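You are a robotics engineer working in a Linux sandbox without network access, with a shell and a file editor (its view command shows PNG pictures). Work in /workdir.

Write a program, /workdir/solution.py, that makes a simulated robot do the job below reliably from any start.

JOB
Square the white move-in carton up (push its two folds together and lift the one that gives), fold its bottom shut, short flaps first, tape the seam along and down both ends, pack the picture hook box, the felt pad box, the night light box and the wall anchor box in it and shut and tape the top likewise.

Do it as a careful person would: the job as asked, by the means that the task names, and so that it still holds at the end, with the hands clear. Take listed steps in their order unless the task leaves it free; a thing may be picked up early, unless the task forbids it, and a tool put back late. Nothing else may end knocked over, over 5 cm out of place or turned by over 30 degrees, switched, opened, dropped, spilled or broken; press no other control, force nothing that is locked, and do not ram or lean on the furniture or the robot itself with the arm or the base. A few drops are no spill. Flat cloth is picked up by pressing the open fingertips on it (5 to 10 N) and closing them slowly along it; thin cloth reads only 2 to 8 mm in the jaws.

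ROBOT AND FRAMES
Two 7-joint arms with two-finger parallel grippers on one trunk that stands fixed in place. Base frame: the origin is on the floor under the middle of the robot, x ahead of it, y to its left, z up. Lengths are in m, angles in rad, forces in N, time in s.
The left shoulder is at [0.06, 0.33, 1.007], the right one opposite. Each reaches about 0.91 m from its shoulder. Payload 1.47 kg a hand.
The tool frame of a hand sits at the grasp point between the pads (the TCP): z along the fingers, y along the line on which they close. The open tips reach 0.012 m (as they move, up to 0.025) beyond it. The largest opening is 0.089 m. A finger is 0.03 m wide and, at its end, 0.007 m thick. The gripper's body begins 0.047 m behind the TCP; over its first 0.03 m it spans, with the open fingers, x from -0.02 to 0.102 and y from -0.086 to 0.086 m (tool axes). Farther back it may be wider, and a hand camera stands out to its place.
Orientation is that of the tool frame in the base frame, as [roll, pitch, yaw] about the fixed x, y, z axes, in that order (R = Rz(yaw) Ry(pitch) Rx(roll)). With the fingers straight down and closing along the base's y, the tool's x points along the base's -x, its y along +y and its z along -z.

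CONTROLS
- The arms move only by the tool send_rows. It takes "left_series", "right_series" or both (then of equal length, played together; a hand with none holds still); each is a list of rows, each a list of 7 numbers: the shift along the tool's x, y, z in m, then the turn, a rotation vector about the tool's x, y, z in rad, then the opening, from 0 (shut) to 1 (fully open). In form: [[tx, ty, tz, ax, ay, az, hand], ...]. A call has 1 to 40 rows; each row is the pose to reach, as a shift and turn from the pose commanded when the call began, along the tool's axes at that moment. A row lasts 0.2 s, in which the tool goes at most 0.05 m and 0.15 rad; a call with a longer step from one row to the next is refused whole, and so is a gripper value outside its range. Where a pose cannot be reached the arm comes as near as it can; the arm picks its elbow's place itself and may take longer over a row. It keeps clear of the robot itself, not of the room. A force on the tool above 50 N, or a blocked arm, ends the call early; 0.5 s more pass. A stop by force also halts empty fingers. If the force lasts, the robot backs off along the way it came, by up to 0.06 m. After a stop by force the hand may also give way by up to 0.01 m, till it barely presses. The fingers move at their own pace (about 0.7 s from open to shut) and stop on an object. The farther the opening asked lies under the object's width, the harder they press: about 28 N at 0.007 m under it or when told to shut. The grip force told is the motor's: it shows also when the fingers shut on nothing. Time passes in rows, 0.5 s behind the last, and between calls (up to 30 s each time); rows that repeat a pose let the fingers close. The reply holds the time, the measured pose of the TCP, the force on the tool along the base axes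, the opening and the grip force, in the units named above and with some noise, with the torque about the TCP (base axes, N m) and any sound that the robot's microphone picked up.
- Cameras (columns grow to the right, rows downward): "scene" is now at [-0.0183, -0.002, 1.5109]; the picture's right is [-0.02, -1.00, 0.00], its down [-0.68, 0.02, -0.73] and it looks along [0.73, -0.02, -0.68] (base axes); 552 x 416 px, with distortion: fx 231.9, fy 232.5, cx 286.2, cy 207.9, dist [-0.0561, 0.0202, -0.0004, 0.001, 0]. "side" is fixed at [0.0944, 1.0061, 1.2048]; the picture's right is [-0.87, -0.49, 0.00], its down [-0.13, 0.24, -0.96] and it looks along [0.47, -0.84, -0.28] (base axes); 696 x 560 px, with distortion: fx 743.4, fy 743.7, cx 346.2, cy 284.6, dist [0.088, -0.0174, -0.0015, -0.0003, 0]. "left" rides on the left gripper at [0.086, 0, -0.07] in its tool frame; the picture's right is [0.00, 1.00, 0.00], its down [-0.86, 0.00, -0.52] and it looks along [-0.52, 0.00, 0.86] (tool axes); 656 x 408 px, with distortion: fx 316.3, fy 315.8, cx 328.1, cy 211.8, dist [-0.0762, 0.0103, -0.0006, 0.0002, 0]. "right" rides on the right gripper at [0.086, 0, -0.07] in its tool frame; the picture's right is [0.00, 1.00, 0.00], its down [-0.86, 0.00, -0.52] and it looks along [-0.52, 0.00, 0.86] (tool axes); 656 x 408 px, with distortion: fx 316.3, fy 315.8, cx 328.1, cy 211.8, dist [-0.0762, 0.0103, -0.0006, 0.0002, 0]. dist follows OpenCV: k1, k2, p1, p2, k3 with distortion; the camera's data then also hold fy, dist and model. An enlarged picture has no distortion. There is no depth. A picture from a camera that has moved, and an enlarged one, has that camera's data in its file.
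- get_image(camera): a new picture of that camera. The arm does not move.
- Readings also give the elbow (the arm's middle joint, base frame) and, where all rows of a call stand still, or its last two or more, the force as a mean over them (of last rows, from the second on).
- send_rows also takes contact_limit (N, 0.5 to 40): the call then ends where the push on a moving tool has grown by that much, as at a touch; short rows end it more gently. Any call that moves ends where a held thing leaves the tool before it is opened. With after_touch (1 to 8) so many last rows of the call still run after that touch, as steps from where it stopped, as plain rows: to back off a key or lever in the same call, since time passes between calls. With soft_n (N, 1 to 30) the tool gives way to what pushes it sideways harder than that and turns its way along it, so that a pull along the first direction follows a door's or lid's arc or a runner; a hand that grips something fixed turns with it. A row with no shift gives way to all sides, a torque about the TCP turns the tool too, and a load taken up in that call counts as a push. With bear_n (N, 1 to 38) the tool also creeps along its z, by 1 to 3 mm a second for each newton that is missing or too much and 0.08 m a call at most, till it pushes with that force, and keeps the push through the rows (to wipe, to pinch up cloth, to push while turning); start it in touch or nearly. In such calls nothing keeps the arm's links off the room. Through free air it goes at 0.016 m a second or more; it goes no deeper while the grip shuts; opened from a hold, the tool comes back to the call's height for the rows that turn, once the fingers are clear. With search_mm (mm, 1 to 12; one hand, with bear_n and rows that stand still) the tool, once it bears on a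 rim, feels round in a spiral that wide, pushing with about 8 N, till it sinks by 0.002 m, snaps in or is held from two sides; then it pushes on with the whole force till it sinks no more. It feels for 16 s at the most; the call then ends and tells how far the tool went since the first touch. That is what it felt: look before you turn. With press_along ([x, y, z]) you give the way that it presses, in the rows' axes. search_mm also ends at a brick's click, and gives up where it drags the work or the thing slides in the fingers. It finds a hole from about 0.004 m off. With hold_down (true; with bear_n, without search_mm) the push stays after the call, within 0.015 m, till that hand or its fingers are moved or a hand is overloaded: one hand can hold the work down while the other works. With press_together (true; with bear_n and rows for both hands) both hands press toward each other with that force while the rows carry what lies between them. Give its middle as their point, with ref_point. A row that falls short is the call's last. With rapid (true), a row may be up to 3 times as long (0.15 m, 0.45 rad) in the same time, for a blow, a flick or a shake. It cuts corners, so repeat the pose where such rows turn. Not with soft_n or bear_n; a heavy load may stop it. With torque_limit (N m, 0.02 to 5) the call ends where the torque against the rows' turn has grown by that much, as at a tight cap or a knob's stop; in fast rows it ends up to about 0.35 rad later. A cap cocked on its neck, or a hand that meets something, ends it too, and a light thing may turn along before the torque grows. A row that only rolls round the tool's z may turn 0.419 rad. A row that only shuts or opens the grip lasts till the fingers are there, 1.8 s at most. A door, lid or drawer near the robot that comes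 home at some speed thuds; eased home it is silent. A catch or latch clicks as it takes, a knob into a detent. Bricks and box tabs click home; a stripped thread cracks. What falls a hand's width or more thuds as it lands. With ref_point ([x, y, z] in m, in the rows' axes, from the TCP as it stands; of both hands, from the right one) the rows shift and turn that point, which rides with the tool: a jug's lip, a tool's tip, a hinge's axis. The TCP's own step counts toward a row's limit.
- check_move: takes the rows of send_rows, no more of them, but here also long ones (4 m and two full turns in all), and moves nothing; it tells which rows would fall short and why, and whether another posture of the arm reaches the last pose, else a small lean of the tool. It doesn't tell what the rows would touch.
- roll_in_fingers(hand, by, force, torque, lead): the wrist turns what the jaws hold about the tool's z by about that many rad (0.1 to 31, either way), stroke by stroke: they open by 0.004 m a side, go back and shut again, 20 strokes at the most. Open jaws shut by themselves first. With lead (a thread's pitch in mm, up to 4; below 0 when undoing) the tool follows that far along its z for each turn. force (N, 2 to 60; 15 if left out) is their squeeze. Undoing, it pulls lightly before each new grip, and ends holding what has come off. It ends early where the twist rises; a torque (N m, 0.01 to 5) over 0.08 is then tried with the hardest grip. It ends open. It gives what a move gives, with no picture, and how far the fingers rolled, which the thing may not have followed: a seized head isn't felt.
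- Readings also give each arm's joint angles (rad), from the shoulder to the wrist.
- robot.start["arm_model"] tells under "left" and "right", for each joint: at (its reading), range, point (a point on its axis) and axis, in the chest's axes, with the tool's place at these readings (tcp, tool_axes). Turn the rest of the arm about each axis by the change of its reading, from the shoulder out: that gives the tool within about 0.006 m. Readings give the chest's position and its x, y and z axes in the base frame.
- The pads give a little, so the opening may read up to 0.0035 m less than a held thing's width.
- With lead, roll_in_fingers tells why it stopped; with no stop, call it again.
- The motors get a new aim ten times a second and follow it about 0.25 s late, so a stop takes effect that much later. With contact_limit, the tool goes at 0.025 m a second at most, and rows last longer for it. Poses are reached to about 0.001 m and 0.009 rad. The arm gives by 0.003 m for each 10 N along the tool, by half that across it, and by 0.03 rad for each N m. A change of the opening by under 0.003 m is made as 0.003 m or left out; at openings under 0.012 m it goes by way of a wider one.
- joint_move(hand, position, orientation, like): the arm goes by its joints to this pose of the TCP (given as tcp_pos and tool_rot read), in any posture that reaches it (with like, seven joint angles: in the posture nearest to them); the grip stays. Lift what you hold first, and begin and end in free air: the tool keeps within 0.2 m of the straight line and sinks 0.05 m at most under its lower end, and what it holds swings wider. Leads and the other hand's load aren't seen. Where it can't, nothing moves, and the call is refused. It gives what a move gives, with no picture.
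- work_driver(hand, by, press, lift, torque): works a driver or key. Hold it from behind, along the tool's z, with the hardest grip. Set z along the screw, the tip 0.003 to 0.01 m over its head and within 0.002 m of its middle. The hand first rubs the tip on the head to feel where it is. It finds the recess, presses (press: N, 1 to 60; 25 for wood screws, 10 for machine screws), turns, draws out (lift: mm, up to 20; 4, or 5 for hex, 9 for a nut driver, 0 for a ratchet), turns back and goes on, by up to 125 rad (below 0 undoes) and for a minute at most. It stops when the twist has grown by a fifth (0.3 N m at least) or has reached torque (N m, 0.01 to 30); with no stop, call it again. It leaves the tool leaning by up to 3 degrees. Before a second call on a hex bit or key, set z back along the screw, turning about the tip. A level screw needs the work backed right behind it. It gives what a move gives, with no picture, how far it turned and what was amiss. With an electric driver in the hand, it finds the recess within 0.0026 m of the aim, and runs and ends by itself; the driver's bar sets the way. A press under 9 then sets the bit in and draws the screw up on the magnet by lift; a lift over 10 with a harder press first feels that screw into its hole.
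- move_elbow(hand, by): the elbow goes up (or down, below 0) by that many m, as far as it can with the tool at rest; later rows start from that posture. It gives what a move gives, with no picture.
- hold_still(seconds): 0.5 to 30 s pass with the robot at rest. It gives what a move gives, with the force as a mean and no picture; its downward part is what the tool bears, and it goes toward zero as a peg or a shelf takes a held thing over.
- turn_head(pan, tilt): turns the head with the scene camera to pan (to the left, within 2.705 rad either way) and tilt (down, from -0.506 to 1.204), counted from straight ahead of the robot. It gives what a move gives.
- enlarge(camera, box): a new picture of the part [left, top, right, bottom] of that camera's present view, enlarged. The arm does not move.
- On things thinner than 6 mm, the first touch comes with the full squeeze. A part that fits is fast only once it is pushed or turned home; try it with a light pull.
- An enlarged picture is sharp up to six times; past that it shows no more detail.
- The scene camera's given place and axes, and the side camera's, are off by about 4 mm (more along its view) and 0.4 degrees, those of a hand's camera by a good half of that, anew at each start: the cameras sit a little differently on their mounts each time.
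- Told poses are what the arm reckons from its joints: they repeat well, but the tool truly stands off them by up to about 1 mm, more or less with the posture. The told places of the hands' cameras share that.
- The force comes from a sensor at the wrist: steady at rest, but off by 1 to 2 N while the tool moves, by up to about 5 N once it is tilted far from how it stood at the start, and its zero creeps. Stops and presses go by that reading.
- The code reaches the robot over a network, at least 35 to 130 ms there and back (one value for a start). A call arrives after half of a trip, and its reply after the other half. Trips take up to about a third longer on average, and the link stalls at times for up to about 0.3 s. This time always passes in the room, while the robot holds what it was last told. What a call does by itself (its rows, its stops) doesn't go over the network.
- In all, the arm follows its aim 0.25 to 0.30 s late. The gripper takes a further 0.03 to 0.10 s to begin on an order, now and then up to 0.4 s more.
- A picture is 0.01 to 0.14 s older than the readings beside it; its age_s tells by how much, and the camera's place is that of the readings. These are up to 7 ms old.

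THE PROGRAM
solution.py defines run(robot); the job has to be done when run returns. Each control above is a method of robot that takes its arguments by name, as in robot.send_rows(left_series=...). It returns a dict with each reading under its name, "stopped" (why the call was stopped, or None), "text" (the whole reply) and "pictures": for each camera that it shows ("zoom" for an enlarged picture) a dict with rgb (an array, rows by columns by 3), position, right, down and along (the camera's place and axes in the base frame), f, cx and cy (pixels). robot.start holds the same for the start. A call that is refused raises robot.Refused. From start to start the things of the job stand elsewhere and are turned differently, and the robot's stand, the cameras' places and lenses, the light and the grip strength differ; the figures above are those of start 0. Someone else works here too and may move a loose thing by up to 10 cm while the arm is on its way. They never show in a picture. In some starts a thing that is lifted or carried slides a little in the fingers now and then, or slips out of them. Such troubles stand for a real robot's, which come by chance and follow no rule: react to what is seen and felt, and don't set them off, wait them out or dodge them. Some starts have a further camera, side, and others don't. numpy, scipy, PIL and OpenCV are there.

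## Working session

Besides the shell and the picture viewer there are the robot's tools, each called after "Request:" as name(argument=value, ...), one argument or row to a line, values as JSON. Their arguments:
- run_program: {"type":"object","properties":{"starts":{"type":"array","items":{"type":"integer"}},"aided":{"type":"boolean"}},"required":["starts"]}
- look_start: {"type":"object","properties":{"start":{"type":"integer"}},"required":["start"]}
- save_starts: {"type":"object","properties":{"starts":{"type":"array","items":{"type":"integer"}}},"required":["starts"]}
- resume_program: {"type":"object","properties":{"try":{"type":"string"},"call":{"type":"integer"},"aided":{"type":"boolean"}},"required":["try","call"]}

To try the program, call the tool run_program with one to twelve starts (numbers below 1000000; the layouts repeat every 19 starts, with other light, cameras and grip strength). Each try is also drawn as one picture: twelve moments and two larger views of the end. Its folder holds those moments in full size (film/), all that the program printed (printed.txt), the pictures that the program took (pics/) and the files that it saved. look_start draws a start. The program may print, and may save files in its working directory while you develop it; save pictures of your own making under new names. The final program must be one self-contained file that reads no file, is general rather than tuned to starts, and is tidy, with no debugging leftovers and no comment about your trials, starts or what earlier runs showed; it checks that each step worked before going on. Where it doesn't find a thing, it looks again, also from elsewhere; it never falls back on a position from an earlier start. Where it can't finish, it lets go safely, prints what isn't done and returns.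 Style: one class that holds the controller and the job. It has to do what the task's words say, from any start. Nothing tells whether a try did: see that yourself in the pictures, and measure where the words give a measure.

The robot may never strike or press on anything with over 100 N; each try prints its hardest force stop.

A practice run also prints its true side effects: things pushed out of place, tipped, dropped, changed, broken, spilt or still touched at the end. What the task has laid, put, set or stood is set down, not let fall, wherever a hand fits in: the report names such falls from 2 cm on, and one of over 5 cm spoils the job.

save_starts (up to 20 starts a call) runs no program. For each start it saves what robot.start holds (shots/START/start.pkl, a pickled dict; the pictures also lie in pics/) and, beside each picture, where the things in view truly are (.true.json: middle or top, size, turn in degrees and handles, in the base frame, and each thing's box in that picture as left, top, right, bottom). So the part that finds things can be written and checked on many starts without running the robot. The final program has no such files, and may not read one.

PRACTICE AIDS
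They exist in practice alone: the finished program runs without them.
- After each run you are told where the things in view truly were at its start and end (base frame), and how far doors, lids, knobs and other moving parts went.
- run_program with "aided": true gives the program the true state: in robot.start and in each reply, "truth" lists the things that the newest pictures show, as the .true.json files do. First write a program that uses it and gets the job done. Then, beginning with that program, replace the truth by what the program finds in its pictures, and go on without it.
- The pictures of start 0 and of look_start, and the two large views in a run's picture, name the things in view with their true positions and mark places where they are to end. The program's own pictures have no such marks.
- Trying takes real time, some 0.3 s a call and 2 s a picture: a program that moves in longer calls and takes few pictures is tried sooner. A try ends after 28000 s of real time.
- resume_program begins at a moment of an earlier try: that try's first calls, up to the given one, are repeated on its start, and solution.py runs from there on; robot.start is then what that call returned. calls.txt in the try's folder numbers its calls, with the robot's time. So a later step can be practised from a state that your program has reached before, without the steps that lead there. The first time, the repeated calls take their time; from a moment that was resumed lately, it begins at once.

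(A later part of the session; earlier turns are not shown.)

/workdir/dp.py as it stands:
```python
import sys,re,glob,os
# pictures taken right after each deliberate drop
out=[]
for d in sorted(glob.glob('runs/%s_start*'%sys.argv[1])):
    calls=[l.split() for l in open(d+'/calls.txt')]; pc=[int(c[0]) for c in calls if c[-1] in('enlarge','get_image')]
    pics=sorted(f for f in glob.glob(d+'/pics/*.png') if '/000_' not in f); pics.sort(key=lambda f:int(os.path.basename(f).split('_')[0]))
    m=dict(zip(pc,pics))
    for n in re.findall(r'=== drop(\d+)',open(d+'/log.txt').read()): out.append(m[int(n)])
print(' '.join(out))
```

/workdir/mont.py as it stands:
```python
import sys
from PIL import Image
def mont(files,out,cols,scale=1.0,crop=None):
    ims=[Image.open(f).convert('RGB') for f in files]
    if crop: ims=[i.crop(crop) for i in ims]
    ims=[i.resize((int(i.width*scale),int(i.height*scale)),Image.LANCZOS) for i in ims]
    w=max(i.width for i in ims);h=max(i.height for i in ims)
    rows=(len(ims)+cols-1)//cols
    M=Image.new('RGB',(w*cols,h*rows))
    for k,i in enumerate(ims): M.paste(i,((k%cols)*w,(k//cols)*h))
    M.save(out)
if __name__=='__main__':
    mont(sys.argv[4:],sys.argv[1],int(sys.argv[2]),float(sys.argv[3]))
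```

Request:
run_program(
  starts=[144,147,148,149,150,151],
  aided=true,
)

```text
start 144: the program ran to its end; ended at 488 s after 174 calls; force stops 0; side effects: none; picture: runs/103_start144/film.png
truly, at the start (base frame, m): white move-in carton middle [0.59, -0.28, 0.742], turned -90.0 degrees; picture hook box middle [0.538, 0.032, 0.766], turned -79.0 degrees; white move-in carton inside top [0.545, -0.28, 0.818], turned -90.0 degrees; felt pad box middle [0.559, -0.082, 0.763], turned -79.0 degrees; night light box middle [0.636, 0.05, 0.768], turned -79.0 degrees; wall anchor box middle [0.657, -0.064, 0.765], turned -79.0 degrees; white move-in carton back bottom flap middle [0.501, -0.43, 0.751], turned to 0.0 degrees (shut 90.0, open 0.0); white move-in carton front bottom flap middle [0.501, -0.28, 0.742], turned to 0.0 degrees (shut 90.0, open 0.0); spares board middle [0.598, -0.016, 0.744], turned -79.0 degrees; white move-in carton left bottom flap middle [0.505, -0.245, 0.748], turned to 0.0 degrees (shut 90.0, open 0.0); white move-in carton right bottom flap middle [0.505, -0.465, 0.744], turned to -0.0 degrees (shut 90.0, open 0.0); white move-in carton back wall middle [0.59, -0.43, 0.751], turned to 178.0 degrees (shut 90.0, open 0.0); white move-in carton left wall middle [0.59, -0.245, 0.748], turned to 2.0 degrees (shut 90.0, open 0.0); white move-in carton right wall middle [0.59, -0.465, 0.744], turned to 2.0 degrees (shut 90.0, open 0.0); white move-in carton back top flap middle [0.679, -0.43, 0.751], turned to 0.0 degrees (shut 90.0, open 0.0); white move-in carton front top flap middle [0.679, -0.28, 0.742], turned to 0.0 degrees (shut 90.0, open 0.0)
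truly, at the end (base frame, m): white move-in carton middle [0.528, -0.375, 0.866], turned -14.0 degrees; picture hook box middle [0.538, 0.032, 0.766], turned -79.0 degrees; white move-in carton inside top [0.546, -0.301, 0.911], turned -14.0 degrees; felt pad box middle [0.559, -0.082, 0.763], turned -79.0 degrees; night light box middle [0.636, 0.05, 0.768], turned -79.0 degrees; wall anchor box middle [0.657, -0.064, 0.765], turned -79.0 degrees; white move-in carton front bottom flap middle [0.527, -0.376, 0.955], turned to -0.5 degrees (shut 90.0, open 0.0); white move-in carton left bottom flap middle [0.477, -0.285, 0.908], turned to 97.3 degrees (shut 90.0, open 0.0); white move-in carton left wall middle [0.441, -0.274, 0.866], turned to 87.5 degrees (shut 90.0, open 0.0); white move-in carton front top flap middle [0.528, -0.375, 0.778], turned to 0.5 degrees (shut 90.0, open 0.0); white move-in carton right bottom flap middle [0.621, -0.318, 0.913], turned to 90.9 degrees (shut 90.0, open 0.0)
truly, parts that move: white move-in carton back bottom flap turns from 90 (shut) to 0 (open) degrees: 0 at the start, -1.5 to 0 on the way, -1.5 at the end; white move-in carton front bottom flap turns from 90 (shut) to 0 (open) degrees: 0 at the start, -0.5 to 0.2 on the way, -0.5 at the end; white move-in carton left bottom flap turns from 90 (shut) to 0 (open) degrees: 0 at the start, 0 to 160.3 on the way, 97.3 at the end; white move-in carton right bottom flap turns from 90 (shut) to 0 (open) degrees: -0 at the start, -0 to 150.1 on the way, 90.9 at the end; white move-in carton back wall turns from 90 (shut) to 0 (open) degrees: 178 at the start, 45 to 178 on the way, 92.5 at the end; white move-in carton left wall turns from 90 (shut) to 0 (open) degrees: 2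 at the start, 2 to 135 on the way, 87.5 at the end; white move-in carton right wall turns from 90 (shut) to 0 (open) degrees: 2 at the start, 2 to 135 on the way, 87.5 at the end; white move-in carton back top flap turns from 90 (shut) to 0 (open) degrees: 0 at the start, 0 to 1 on the way, 0.9 at the end

start 147: the program ran to its end; ended at 1480 s after 446 calls; force stops 0; side effects: none; picture: runs/103_start147/film.png
truly, at the start (base frame, m): white move-in carton middle [0.596, -0.222, 0.742], turned -68.0 degrees; picture hook box middle [0.61, 0.174, 0.766], turned -134.0 degrees; white move-in carton inside top [0.555, -0.238, 0.818], turned -68.0 degrees; felt pad box middle [0.53, 0.09, 0.763], turned -134.0 degrees; night light box middle [0.682, 0.105, 0.768], turned -134.0 degrees; wall anchor box middle [0.602, 0.021, 0.765], turned -134.0 degrees; spares board middle [0.606, 0.097, 0.744], turned -134.0 degrees; white move-in carton left bottom flap middle [0.504, -0.221, 0.748], turned to 0.0 degrees (shut 90.0, open 0.0); white move-in carton front bottom flap middle [0.514, -0.255, 0.742], turned to 0.0 degrees (shut 90.0, open 0.0); white move-in carton left wall middle [0.583, -0.189, 0.748], turned to 2.0 degrees (shut 90.0, open 0.0); white move-in carton back bottom flap middle [0.569, -0.394, 0.751], turned to 0.0 degrees (shut 90.0, open 0.0); white move-in carton right bottom flap middle [0.586, -0.425, 0.744], turned to -0.0 degrees (shut 90.0, open 0.0); white move-in carton back wall middle [0.652, -0.361, 0.751], turned to 178.0 degrees (shut 90.0, open 0.0); white move-in carton left top flap middle [0.662, -0.158, 0.748], turned to 0.0 degrees (shut 90.0, open 0.0); white move-in carton front top flap middle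 [0.679, -0.189, 0.742], turned to 0.0 degrees (shut 90.0, open 0.0)
truly, at the end (base frame, m): white move-in carton middle [0.568, -0.265, 0.866], turned -7.0 degrees; picture hook box middle [0.61, 0.174, 0.766], turned -134.0 degrees; white move-in carton inside top [0.578, -0.189, 0.911], turned -7.0 degrees; felt pad box middle [0.53, 0.09, 0.763], turned -134.0 degrees; night light box middle [0.682, 0.105, 0.768], turned -134.0 degrees; wall anchor box middle [0.602, 0.021, 0.765], turned -134.0 degrees; white move-in carton front bottom flap middle [0.568, -0.265, 0.955], turned to 0.2 degrees (shut 90.0, open 0.0)
truly, parts that move: white move-in carton left bottom flap turns from 90 (shut) to 0 (open) degrees: 0 at the start, 0 to 153.3 on the way, 92.9 at the end; white move-in carton front bottom flap turns from 90 (shut) to 0 (open) degrees: 0 at the start, 0 to 0.2 on the way, 0.2 at the end; white move-in carton left wall turns from 90 (shut) to 0 (open) degrees: 2 at the start, 2 to 135 on the way, 88 at the end; white move-in carton back bottom flap turns from 90 (shut) to 0 (open) degrees: 0 at the start, -1.5 to 0 on the way, -1.5 at the end; white move-in carton right bottom flap turns from 90 (shut) to 0 (open) degrees: -0 at the start, -0 to 150.1 on the way, 90.8 at the end; white move-in carton back wall turns from 90 (shut) to 0 (open) degrees: 178 at the start, 45 to 178 on the way, 92 at the end; white move-in carton left top flap turns from 90 (shut) to 0 (open) degrees: 0 at the start, 0 to 0 on the way, 0 at the end; white move-in carton front top flap turns from 90 (shut) to 0 (open) degrees: 0 at the start, -0.1 to 0.7 on the way, 0.3 at the end

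start 148: the program ran to its end; ended at 507 s after 177 calls; force stops 0; side effects: none; picture: runs/103_start148/film.png
truly, at the start (base frame, m): white move-in carton middle [0.709, -0.347, 0.742], turned 90.0 degrees; picture hook box middle [0.682, 0.032, 0.766], turned 79.0 degrees; white move-in carton inside top [0.754, -0.347, 0.818], turned 90.0 degrees; felt pad box middle [0.704, 0.145, 0.763], turned 79.0 degrees; night light box middle [0.584, 0.05, 0.768], turned 79.0 degrees; wall anchor box middle [0.606, 0.164, 0.765], turned 79.0 degrees; white move-in carton back top flap middle [0.62, -0.197, 0.751], turned to 0.0 degrees (shut 90.0, open 0.0); white move-in carton front top flap middle [0.62, -0.347, 0.742], turned to 0.0 degrees (shut 90.0, open 0.0); white move-in carton left top flap middle [0.624, -0.382, 0.748], turned to 0.0 degrees (shut 90.0, open 0.0); white move-in carton right top flap middle [0.624, -0.162, 0.744], turned to -0.0 degrees (shut 90.0, open 0.0)
truly, at the end (base frame, m): white move-in carton middle [0.656, -0.097, 0.866], turned 165.0 degrees; picture hook box middle [0.682, 0.032, 0.766], turned 79.0 degrees; white move-in carton inside top [0.636, -0.171, 0.911], turned 165.0 degrees; felt pad box middle [0.704, 0.145, 0.763], turned 79.0 degrees; night light box middle [0.584, 0.05, 0.768], turned 79.0 degrees; wall anchor box middle [0.606, 0.164, 0.765], turned 79.0 degrees
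truly, parts that move: white move-in carton back top flap turns from 90 (shut) to 0 (open) degrees: 0 at the start, 0 to 0.8 on the way, 0.2 at the end; white move-in carton front top flap turns from 90 (shut) to 0 (open) degrees: 0 at the start, 0 to 1.5 on the way, 1.3 at the end; white move-in carton left top flap turns from 90 (shut) to 0 (open) degrees: 0 at the start, 0 to 0 on the way, 0 at the end; white move-in carton right top flap turns from 90 (shut) to 0 (open) degrees: -0 at the start, -0 to -0 on the way, -0 at the end; white move-in carton back wall turns from 90 (shut) to 0 (open) degrees: 178 at the start, 45 to 178 on the way, 92.3 at the end; white move-in carton left wall turns from 90 (shut) to 0 (open) degrees: 2 at the start, 2 to 135 on the way, 87.7 at the end; white move-in carton right wall turns from 90 (shut) to 0 (open) degrees: 2 at the start, 2 to 135 on the way, 87.7 at the end; white move-in carton back bottom flap turns from 90 (shut) to 0 (open) degrees: 0 at the start, -0.2 to 0.2 on the way, -0.2 at the end

start 149: the program ran to its end; ended at 306 s after 121 calls; force stops 0; side effects: none; picture: runs/103_start149/film.png
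truly, at the start (base frame, m): white move-in carton middle [0.625, -0.072, 0.742], turned -79.0 degrees; picture hook box middle [0.588, 0.306, 0.766], turned -56.0 degrees; white move-in carton inside top [0.581, -0.08, 0.818], turned -79.0 degrees; felt pad box middle [0.653, 0.21, 0.763], turned -56.0 degrees; night light box middle [0.67, 0.363, 0.768], turned -56.0 degrees; wall anchor box middle [0.736, 0.267, 0.765], turned -56.0 degrees; white move-in carton left bottom flap middle [0.535, -0.053, 0.748], turned to 0.0 degrees (shut 90.0, open 0.0); white move-in carton front bottom flap middle [0.538, -0.089, 0.742], turned to 0.0 degrees (shut 90.0, open 0.0); white move-in carton back bottom flap middle [0.566, -0.236, 0.751], turned to 0.0 degrees (shut 90.0, open 0.0); white move-in carton left wall middle [0.619, -0.037, 0.748], turned to 2.0 degrees (shut 90.0, open 0.0); white move-in carton right bottom flap middle [0.577, -0.27, 0.744], turned to -0.0 degrees (shut 90.0, open 0.0); white move-in carton back wall middle [0.654, -0.219, 0.751], turned to 178.0 degrees (shut 90.0, open 0.0)
truly, at the end (base frame, m): white move-in carton middle [0.611, -0.204, 0.866], turned -11.0 degrees; picture hook box middle [0.588, 0.306, 0.766], turned -56.0 degrees; white move-in carton inside top [0.626, -0.129, 0.911], turned -11.0 degrees; felt pad box middle [0.653, 0.21, 0.763], turned -56.0 degrees; night light box middle [0.67, 0.363, 0.768], turned -56.0 degrees; wall anchor box middle [0.736, 0.267, 0.765], turned -56.0 degrees
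truly, parts that move: white move-in carton left bottom flap turns from 90 (shut) to 0 (open) degrees: 0 at the start, 0 to 150.3 on the way, 91 at the end; white move-in carton front bottom flap turns from 90 (shut) to 0 (open) degrees: 0 at the start, -0.5 to 0 on the way, -0.5 at the end; white move-in carton back bottom flap turns from 90 (shut) to 0 (open) degrees: 0 at the start, -1.5 to 0 on the way, -1.5 at the end; white move-in carton left wall turns from 90 (shut) to 0 (open) degrees: 2 at the start, 2 to 135 on the way, 87.8 at the end; white move-in carton right bottom flap turns from 90 (shut) to 0 (open) degrees: -0 at the start, -0 to 154.6 on the way, 93.7 at the end; white move-in carton back wall turns from 90 (shut) to 0 (open) degrees: 178 at the start, 45 to 178 on the way, 92.2 at the end; white move-in carton right wall turns from 90 (shut) to 0 (open) degrees: 2 at the start, 2 to 135 on the way, 87.8 at the end; white move-in carton back top flap turns from 90 (shut) to 0 (open) degrees: 0 at the start, 0 to 1.2 on the way, 1.1 at the end

start 150: the program ran to its end; ended at 938 s after 346 calls; force stops 0; side effects: none; picture: runs/103_start150/film.png
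truly, at the start (base frame, m): white move-in carton middle [0.552, -0.173, 0.742], turned -69.0 degrees; picture hook box middle [0.616, 0.187, 0.766], turned 106.0 degrees; white move-in carton inside top [0.511, -0.188, 0.818], turned -69.0 degrees; felt pad box middle [0.584, 0.299, 0.763], turned 106.0 degrees; night light box middle [0.52, 0.16, 0.768], turned 106.0 degrees; wall anchor box middle [0.488, 0.271, 0.765], turned 106.0 degrees; white move-in carton back bottom flap middle [0.522, -0.344, 0.751], turned to 0.0 degrees (shut 90.0, open 0.0); white move-in carton back wall middle [0.605, -0.313, 0.751], turned to 178.0 degrees (shut 90.0, open 0.0); white move-in carton front bottom flap middle [0.469, -0.204, 0.742], turned to 0.0 degrees (shut 90.0, open 0.0); white move-in carton left bottom flap middle [0.46, -0.17, 0.748], turned to 0.0 degrees (shut 90.0, open 0.0); white move-in carton right bottom flap middle [0.538, -0.376, 0.744], turned to -0.0 degrees (shut 90.0, open 0.0); white move-in carton left wall middle [0.54, -0.14, 0.748], turned to 2.0 degrees (shut 90.0, open 0.0); white move-in carton right wall middle [0.617, -0.346, 0.744], turned to 2.0 degrees (shut 90.0, open 0.0); white move-in carton back top flap middle [0.688, -0.282, 0.751], turned to 0.0 degrees (shut 90.0, open 0.0); white move-in carton front top flap middle [0.635, -0.141, 0.742], turned to 0.0 degrees (shut 90.0, open 0.0); white move-in carton left top flap middle [0.619, -0.11, 0.748], turned to 0.0 degrees (shut 90.0, open 0.0)
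truly, at the end (base frame, m): white move-in carton middle [0.458, -0.102, 0.866], turned -49.0 degrees; picture hook box middle [0.616, 0.187, 0.766], turned 106.0 degrees; white move-in carton inside top [0.516, -0.051, 0.911], turned -49.0 degrees; felt pad box middle [0.584, 0.299, 0.763], turned 106.0 degrees; night light box middle [0.52, 0.16, 0.768], turned 106.0 degrees; wall anchor box middle [0.488, 0.271, 0.765], turned 106.0 degrees; red tape gun middle [0.603, -0.533, 0.769], turned 19.0 degrees
truly, parts that move: white move-in carton back bottom flap turns from 90 (shut) to 0 (open) degrees: 0 at the start, -1.5 to 0 on the way, -1.4 at the end; white move-in carton back wall turns from 90 (shut) to 0 (open) degrees: 178 at the start, 45 to 178 on the way, 92.6 at the end; white move-in carton front bottom flap turns from 90 (shut) to 0 (open) degrees: 0 at the start, -0.2 to 0 on the way, -0.2 at the end; white move-in carton left bottom flap turns from 90 (shut) to 0 (open) degrees: 0 at the start, 0 to 152.4 on the way, 92.2 at the end; white move-in carton right bottom flap turns from 90 (shut) to 0 (open) degrees: -0 at the start, -0 to 152.1 on the way, 92 at the end; white move-in carton left wall turns from 90 (shut) to 0 (open) degrees: 2 at the start, 2 to 135 on the way, 88.4 at the end; white move-in carton right wall turns from 90 (shut) to 0 (open) degrees: 2 at the start, 2 to 135 on the way, 87.4 at the end; white move-in carton back top flap turns from 90 (shut) to 0 (open) degrees: 0 at the start, 0 to 1.1 on the way, 1.1 at the end

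start 151: the program ran to its end; ended at 418 s after 142 calls; force stops 0; side effects: none; picture: runs/103_start151/film.png
truly, at the start (base frame, m): white move-in carton middle [0.668, -0.175, 0.742], turned -83.0 degrees; picture hook box middle [0.608, 0.135, 0.766], turned -51.0 degrees; white move-in carton inside top [0.624, -0.18, 0.818], turned -83.0 degrees; felt pad box middle [0.681, 0.045, 0.763], turned -51.0 degrees; night light box middle [0.686, 0.198, 0.768], turned -51.0 degrees; wall anchor box middle [0.759, 0.108, 0.765], turned -51.0 degrees; white move-in carton left bottom flap middle [0.58, -0.15, 0.748], turned to 0.0 degrees (shut 90.0, open 0.0); white move-in carton front bottom flap middle [0.58, -0.186, 0.742], turned to 0.0 degrees (shut 90.0, open 0.0); white move-in carton back bottom flap middle [0.599, -0.334, 0.751], turned to 0.0 degrees (shut 90.0, open 0.0); white move-in carton left wall middle [0.664, -0.14, 0.748], turned to 2.0 degrees (shut 90.0, open 0.0); white move-in carton right bottom flap middle [0.608, -0.369, 0.744], turned to -0.0 degrees (shut 90.0, open 0.0); white move-in carton back wall middle [0.687, -0.323, 0.751], turned to 178.0 degrees (shut 90.0, open 0.0); white move-in carton left top flap middle [0.748, -0.129, 0.748], turned to 0.0 degrees (shut 90.0, open 0.0); white move-in carton front top flap middle [0.757, -0.163, 0.742], turned to 0.0 degrees (shut 90.0, open 0.0)
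truly, at the end (base frame, m): white move-in carton middle [0.609, -0.233, 0.866], turned -15.0 degrees; picture hook box middle [0.608, 0.135, 0.766], turned -51.0 degrees; white move-in carton inside top [0.629, -0.159, 0.911], turned -15.0 degrees; felt pad box middle [0.681, 0.045, 0.763], turned -51.0 degrees; night light box middle [0.686, 0.198, 0.768], turned -51.0 degrees; wall anchor box middle [0.759, 0.108, 0.765], turned -51.0 degrees
truly, parts that move: white move-in carton left bottom flap turns from 90 (shut) to 0 (open) degrees: 0 at the start, 0 to 159.5 on the way, 96.8 at the end; white move-in carton front bottom flap turns from 90 (shut) to 0 (open) degrees: 0 at the start, -0.3 to 0.4 on the way, -0.3 at the end; white move-in carton back bottom flap turns from 90 (shut) to 0 (open) degrees: 0 at the start, -1.5 to 0 on the way, -1.5 at the end; white move-in carton left wall turns from 90 (shut) to 0 (open) degrees: 2 at the start, 2 to 135 on the way, 87.6 at the end; white move-in carton right bottom flap turns from 90 (shut) to 0 (open) degrees: -0 at the start, -0 to 148.9 on the way, 90.2 at the end; white move-in carton back wall turns from 90 (shut) to 0 (open) degrees: 178 at the start, 45 to 178 on the way, 92.4 at the end; white move-in carton left top flap turns from 90 (shut) to 0 (open) degrees: 0 at the start, 0 to 0 on the way, -0 at the end; white move-in carton front top flap turns from 90 (shut) to 0 (open) degrees: 0 at the start, 0 to 0.4 on the way, 0.3 at the end
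```

```bash
cd /workdir; for d in runs/103_start*; do echo "## $d"; sed -n '/=== x6/,$p' $d/log.txt | grep "DROPPED\|FETCHED\|note fallen\|!!\|TOUCH" | cut -c1-130 | sed 's/carton \[/c[/; s/, \[0[^]]*\])/)/' | awk '{k=$0; gsub(/[0-9.-]/,"",k)} k!=p {print} {p=k}' | head -20; done; python3 mont.py v/a.png 5 0.65 $(python3 dp.py 103)
```

```text
## runs/103_start144
  note DROPPED (0, 1) None c[0.528, -0.375, 0.866] -14.0
  note fallen (270, 21) (0.7540,-0.5440,168.0) ([0.63, -0.523, 0.902], -16.0, 90, 'handle off [-293.   59.  215.]')
!! Trouble: the tape gun lies out of reach
  note fallen (270, 21) (0.7540,-0.5440,168.0) ([0.63, -0.523, 0.902], -16.0, 90, 'handle off [-293.   59.  215.]')
!! Trouble: the tape gun lies out of reach
  note fallen (270, 21) (0.7540,-0.5440,168.0) ([0.63, -0.523, 0.902], -16.0, 90, 'handle off [-293.   59.  215.]')
!! Trouble: the tape gun lies out of reach
  note fallen (270, 21) (0.7540,-0.5440,168.0) ([0.63, -0.523, 0.902], -16.0, 90, 'handle off [-293.   59.  215.]')
!! Trouble: the tape gun lies out of reach
  note fallen (270, 21) (0.7540,-0.5440,168.0) ([0.63, -0.523, 0.902], -16.0, 90, 'handle off [-293.   59.  215.]')
!! Trouble: the tape gun lies out of reach
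  note fallen (270, 21) (0.7540,-0.5440,168.0) ([0.63, -0.523, 0.902], -16.0, 90, 'handle off [-293.   59.  215.]')
!! Trouble: the tape gun lies out of reach
## runs/103_start147
  note DROPPED (0, 1) None c[0.568, -0.265, 0.866] -7.0
  note fallen (270, 21) (0.7300,-0.4720,168.0) ([0.757, -0.476, 0.789], 168.0, 90, 'handle off [-8.  2.  1.]')
!! Trouble: the tape gun lies out of reach
  note fallen (270, 21) (0.7300,-0.4720,168.0) ([0.757, -0.476, 0.789], 168.0, 90, 'handle off [-8.  2.  1.]')
!! Trouble: the tape gun lies out of reach
  note fallen (270, 21) (0.7260,-0.4720,168.0) ([0.757, -0.476, 0.789], 168.0, 90, 'handle off [-4.  2.  1.]')
166 R0.849,-0.495,0.811 F-0.6,0.0,0.2 TOUCH | leaf=0.910,-0.256,0.873/-80/0
  note fallen (270, 21) (0.7260,-0.4720,168.0) ([0.757, -0.476, 0.789], 168.0, 90, 'handle off [-4.  2.  1.]')
180 R0.851,-0.497,0.806 F0.4,-0.3,0.8 TOUCH | leaf=0.913,-0.256,0.873/-79/0
  note fallen (270, 21) (0.7260,-0.4720,168.0) ([0.757, -0.476, 0.789], 168.0, 90, 'handle off [-4.  2.  1.]')
194 R0.853,-0.497,0.800 F-0.3,0.3,-0.3 TOUCH | leaf=0.915,-0.256,0.873/-79/0
  note fallen (270, 21) (0.7260,-0.4720,168.0) ([0.757, -0.476, 0.789], 168.0, 90, 'handle off [-4.  2.  1.]')
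208 R0.856,-0.498,0.798 F0.4,0.1,0.8 TOUCH | leaf=0.917,-0.255,0.873/-78/0
  note fallen (270, 21) (0.7260,-0.4720,168.0) ([0.757, -0.476, 0.789], 168.0, 90, 'handle off [-4.  2.  1.]')
223 R0.858,-0.499,0.791 F0.4,-0.1,0.3 TOUCH | leaf=0.920,-0.255,0.873/-77/0
  note fallen (270, 21) (0.7260,-0.4720,168.0) ([0.757, -0.476, 0.789], 168.0, 90, 'handle off [-4.  2.  1.]')
237 R0.861,-0.500,0.789 F0.0,0.2,-0.1 TOUCH | leaf=0.922,-0.254,0.873/-77/0
  note fallen (270, 21) (0.7260,-0.4720,168.0) ([0.757, -0.476, 0.789], 168.0, 90, 'handle off [-4.  2.  1.]')
251 R0.862,-0.500,0.783 F-0.1,0.2,0.6 TOUCH | leaf=0.924,-0.254,0.873/-77/0
!! Trouble: the tape gun does not get back to its place
## runs/103_start148
  note DROPPED (0, 1) None c[0.656, -0.097, 0.866] 165.0
  note fallen (270, 21) (0.7660,-0.4800,151.5) ([0.799, -0.497, 0.789], 153.0, 90, 'handle off [2. 2. 1.]')
!! Trouble: the tape gun lies out of reach
  note fallen (270, 21) (0.7660,-0.4800,151.5) ([0.799, -0.497, 0.789], 153.0, 90, 'handle off [2. 2. 1.]')
!! Trouble: the tape gun lies out of reach
  note fallen (270, 21) (0.7660,-0.4800,151.5) ([0.799, -0.497, 0.789], 153.0, 90, 'handle off [2. 2. 1.]')
!! Trouble: the tape gun lies out of reach
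  note fallen (270, 21) (0.7660,-0.4800,151.5) ([0.799, -0.497, 0.789], 153.0, 90, 'handle off [2. 2. 1.]')
!! Trouble: the tape gun lies out of reach
  note fallen (270, 21) (0.7660,-0.4800,151.5) ([0.799, -0.497, 0.789], 153.0, 90, 'handle off [2. 2. 1.]')
!! Trouble: the tape gun lies out of reach
  note fallen (270, 21) (0.7660,-0.4800,151.5) ([0.799, -0.497, 0.789], 153.0, 90, 'handle off [2. 2. 1.]')
!! Trouble: the tape gun lies out of reach
## runs/103_start149
  note DROPPED (0, 1) None c[0.611, -0.204, 0.866] -11.0
  note fallen (270, 21) (0.7900,-0.4240,166.5) ([0.689, -0.408, 0.902], -16.0, 90, 'handle off [-267.   57.  216.]')
!! Trouble: the tape gun lies out of reach
  note fallen (270, 21) (0.7900,-0.4240,166.5) ([0.689, -0.408, 0.902], -16.0, 90, 'handle off [-267.   57.  216.]')
!! Trouble: the tape gun lies out of reach
  note fallen (270, 21) (0.7900,-0.4240,166.5) ([0.689, -0.408, 0.902], -16.0, 90, 'handle off [-267.   57.  216.]')
!! Trouble: the tape gun lies out of reach
  note fallen (270, 21) (0.7900,-0.4280,168.0) ([0.689, -0.408, 0.902], -16.0, 90, 'handle off [-268.   58.  216.]')
!! Trouble: the tape gun lies out of reach
  note fallen (270, 21) (0.7900,-0.4240,166.5) ([0.689, -0.408, 0.902], -16.0, 90, 'handle off [-267.   57.  216.]')
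!! Trouble: the tape gun lies out of reach
  note fallen (270, 21) (0.7900,-0.4240,166.5) ([0.689, -0.408, 0.902], -16.0, 90, 'handle off [-267.   57.  216.]')
!! Trouble: the tape gun lies out of reach
## runs/103_start150
  note DROPPED (0, 1) None c[0.567, -0.188, 0.866] -24.0
  note fallen (270, 21) (0.7220,-0.4360,163.5) ([0.641, -0.412, 0.901], -22.0, 90, 'handle off [-242.   75.  217.]')
  note fallen (0, 0) (0.6020,-0.5680,-37.5) ([0.568, -0.552, 0.769], -37.0, 0, 'handle off [-1.  1.  0.]')
  note FETCHED ([0.603, -0.532, 0.769], 20.0, 0) c[0.567, -0.188, 0.866] -24.0
  note DROPPED (0, 2) ([0.554, -0.467, 0.767], 149.0, 176) c[0.567, -0.188, 0.866] -24.0
  note fallen (180, 4) (0.5260,-0.4440,148.5) ([0.554, -0.467, 0.767], 149.0, 176, 'handle off [ 3.  3. -1.]')
  note FETCHED ([0.603, -0.534, 0.769], 19.0, 0) c[0.567, -0.188, 0.866] -24.0
  note DROPPED (0, 1) None c[0.567, -0.188, 0.866] -24.0
  note fallen (270, 21) (0.7140,-0.4400,156.0) ([0.647, -0.41, 0.902], -22.0, 90, 'handle off [-224.   97.  217.]')
  note fallen (0, 0) (0.6100,-0.5800,-21.0) ([0.571, -0.572, 0.769], -19.0, 0, 'handle off [-3. -1.  0.]')
  note FETCHED ([0.604, -0.532, 0.769], 20.0, 0) c[0.567, -0.188, 0.866] -24.0
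  note DROPPED (0, 3) None c[0.567, -0.188, 0.866] -24.0
  note fallen (270, 21) (0.6060,-0.3120,157.5) ([0.638, -0.327, 0.789], 157.0, 90, 'handle off [-2. -2.  1.]')
  note fallen (0, 0) (0.5980,-0.5720,-27.0) ([0.561, -0.561, 0.769], -26.0, 0, 'handle off [-1.  1.  0.]')
  note FETCHED ([0.603, -0.531, 0.769], 20.0, 0) c[0.567, -0.188, 0.866] -24.0
  note DROPPED (0, 5) None c[0.458, -0.102, 0.866] -49.0
  note fallen (270, 21) (0.6380,-0.2600,160.5) ([0.669, -0.272, 0.807], 160.0, 90, 'handle off [-5. -1. 62.]')
313 R0.751,-0.300,0.783 F0.3,0.0,0.2 TOUCH | leaf=0.935,-0.127,0.873/-105/0 gun=0.671,-0.272,0.802/160/90
  note fallen (270, 21) (0.6460,-0.2640,160.5) ([0.671, -0.272, 0.802], 160.0, 90, 'handle off [-9.  2. 46.]')
  note fallen (0, 0) (0.6140,-0.5720,-16.5) ([0.573, -0.569, 0.769], -17.0, 0, 'handle off [-4.  2.  0.]')
## runs/103_start151
  note DROPPED (0, 1) None c[0.609, -0.233, 0.866] -15.0
  note fallen (270, 21) (0.7980,-0.4440,165.0) ([0.693, -0.42, 0.902], -16.0, 90, 'handle off [-272.   70.  215.]')
!! Trouble: the tape gun lies out of reach
  note fallen (270, 21) (0.7980,-0.4440,165.0) ([0.693, -0.42, 0.902], -16.0, 90, 'handle off [-272.   70.  215.]')
!! Trouble: the tape gun lies out of reach
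  note fallen (270, 21) (0.7980,-0.4440,165.0) ([0.693, -0.42, 0.902], -16.0, 90, 'handle off [-272.   70.  215.]')
!! Trouble: the tape gun lies out of reach
  note fallen (270, 21) (0.7980,-0.4440,165.0) ([0.693, -0.42, 0.902], -16.0, 90, 'handle off [-272.   70.  215.]')
!! Trouble: the tape gun lies out of reach
  note fallen (270, 21) (0.7980,-0.4440,165.0) ([0.693, -0.42, 0.902], -16.0, 90, 'handle off [-272.   70.  215.]')
!! Trouble: the tape gun lies out of reach
  note fallen (270, 21) (0.7980,-0.4440,165.0) ([0.693, -0.42, 0.902], -16.0, 90, 'handle off [-272.   70.  215.]')
!! Trouble: the tape gun lies out of reach
```

View /workdir/v/a.png

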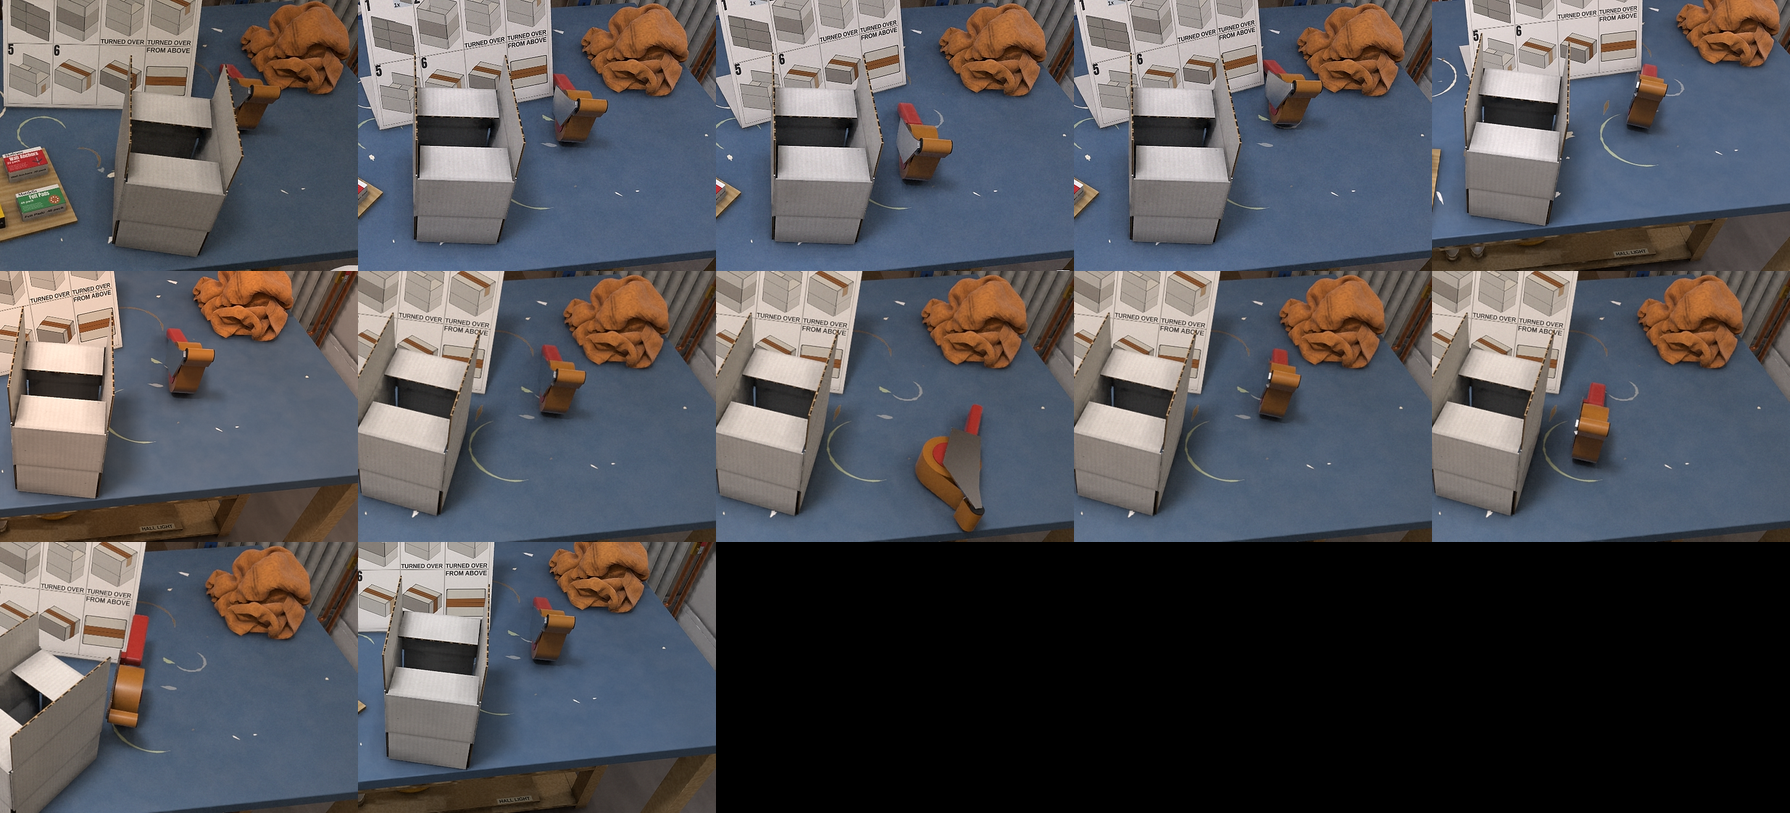

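```bash
cd /workdir && cat build.sh && ls src v | head -80 && wc -l src/*.py && diff -r src src_095 | wc -l
```

```text
#!/bin/bash
# build.sh                       -> final solution.py
# build.sh STATE step step ...   -> dev solution.py (STATE = - or run:name)
cd /workdir
if [ $# = 0 ]; then cat src/[a-y]_*.py > solution.py; else
  st=$1; shift
  [ "$st" = - ] && st="" || st=$(ls /workdir/runs/${st%%:*}*/state_*${st##*:}*.pkl | head -1)
  cat src/[a-z]_*.py e.py > solution.py
  python3 - "$st" "$@" >> solution.py <<'PY'
import sys
print('STATE=%r\nSTEPS=%r'%(sys.argv[1],sys.argv[2:]))
PY
  [ -n "$st" ] && grep -h "=== $(basename $st .pkl | cut -c7-)" $(dirname $st)/log.txt
fi
python3 -m py_compile solution.py
src:
a_head.py
b_ctrl.py
c_see.py
d_job.py
e_run.py
z_dev.py

v:
a.png
b.png
final_086.py
final_092.py
final_094.py
final_095.py
ortho.png
scenes.png
   520 src/a_head.py
   199 src/b_ctrl.py
   255 src/c_see.py
   841 src/d_job.py
    65 src/e_run.py
   130 src/z_dev.py
  2010 total
193
```

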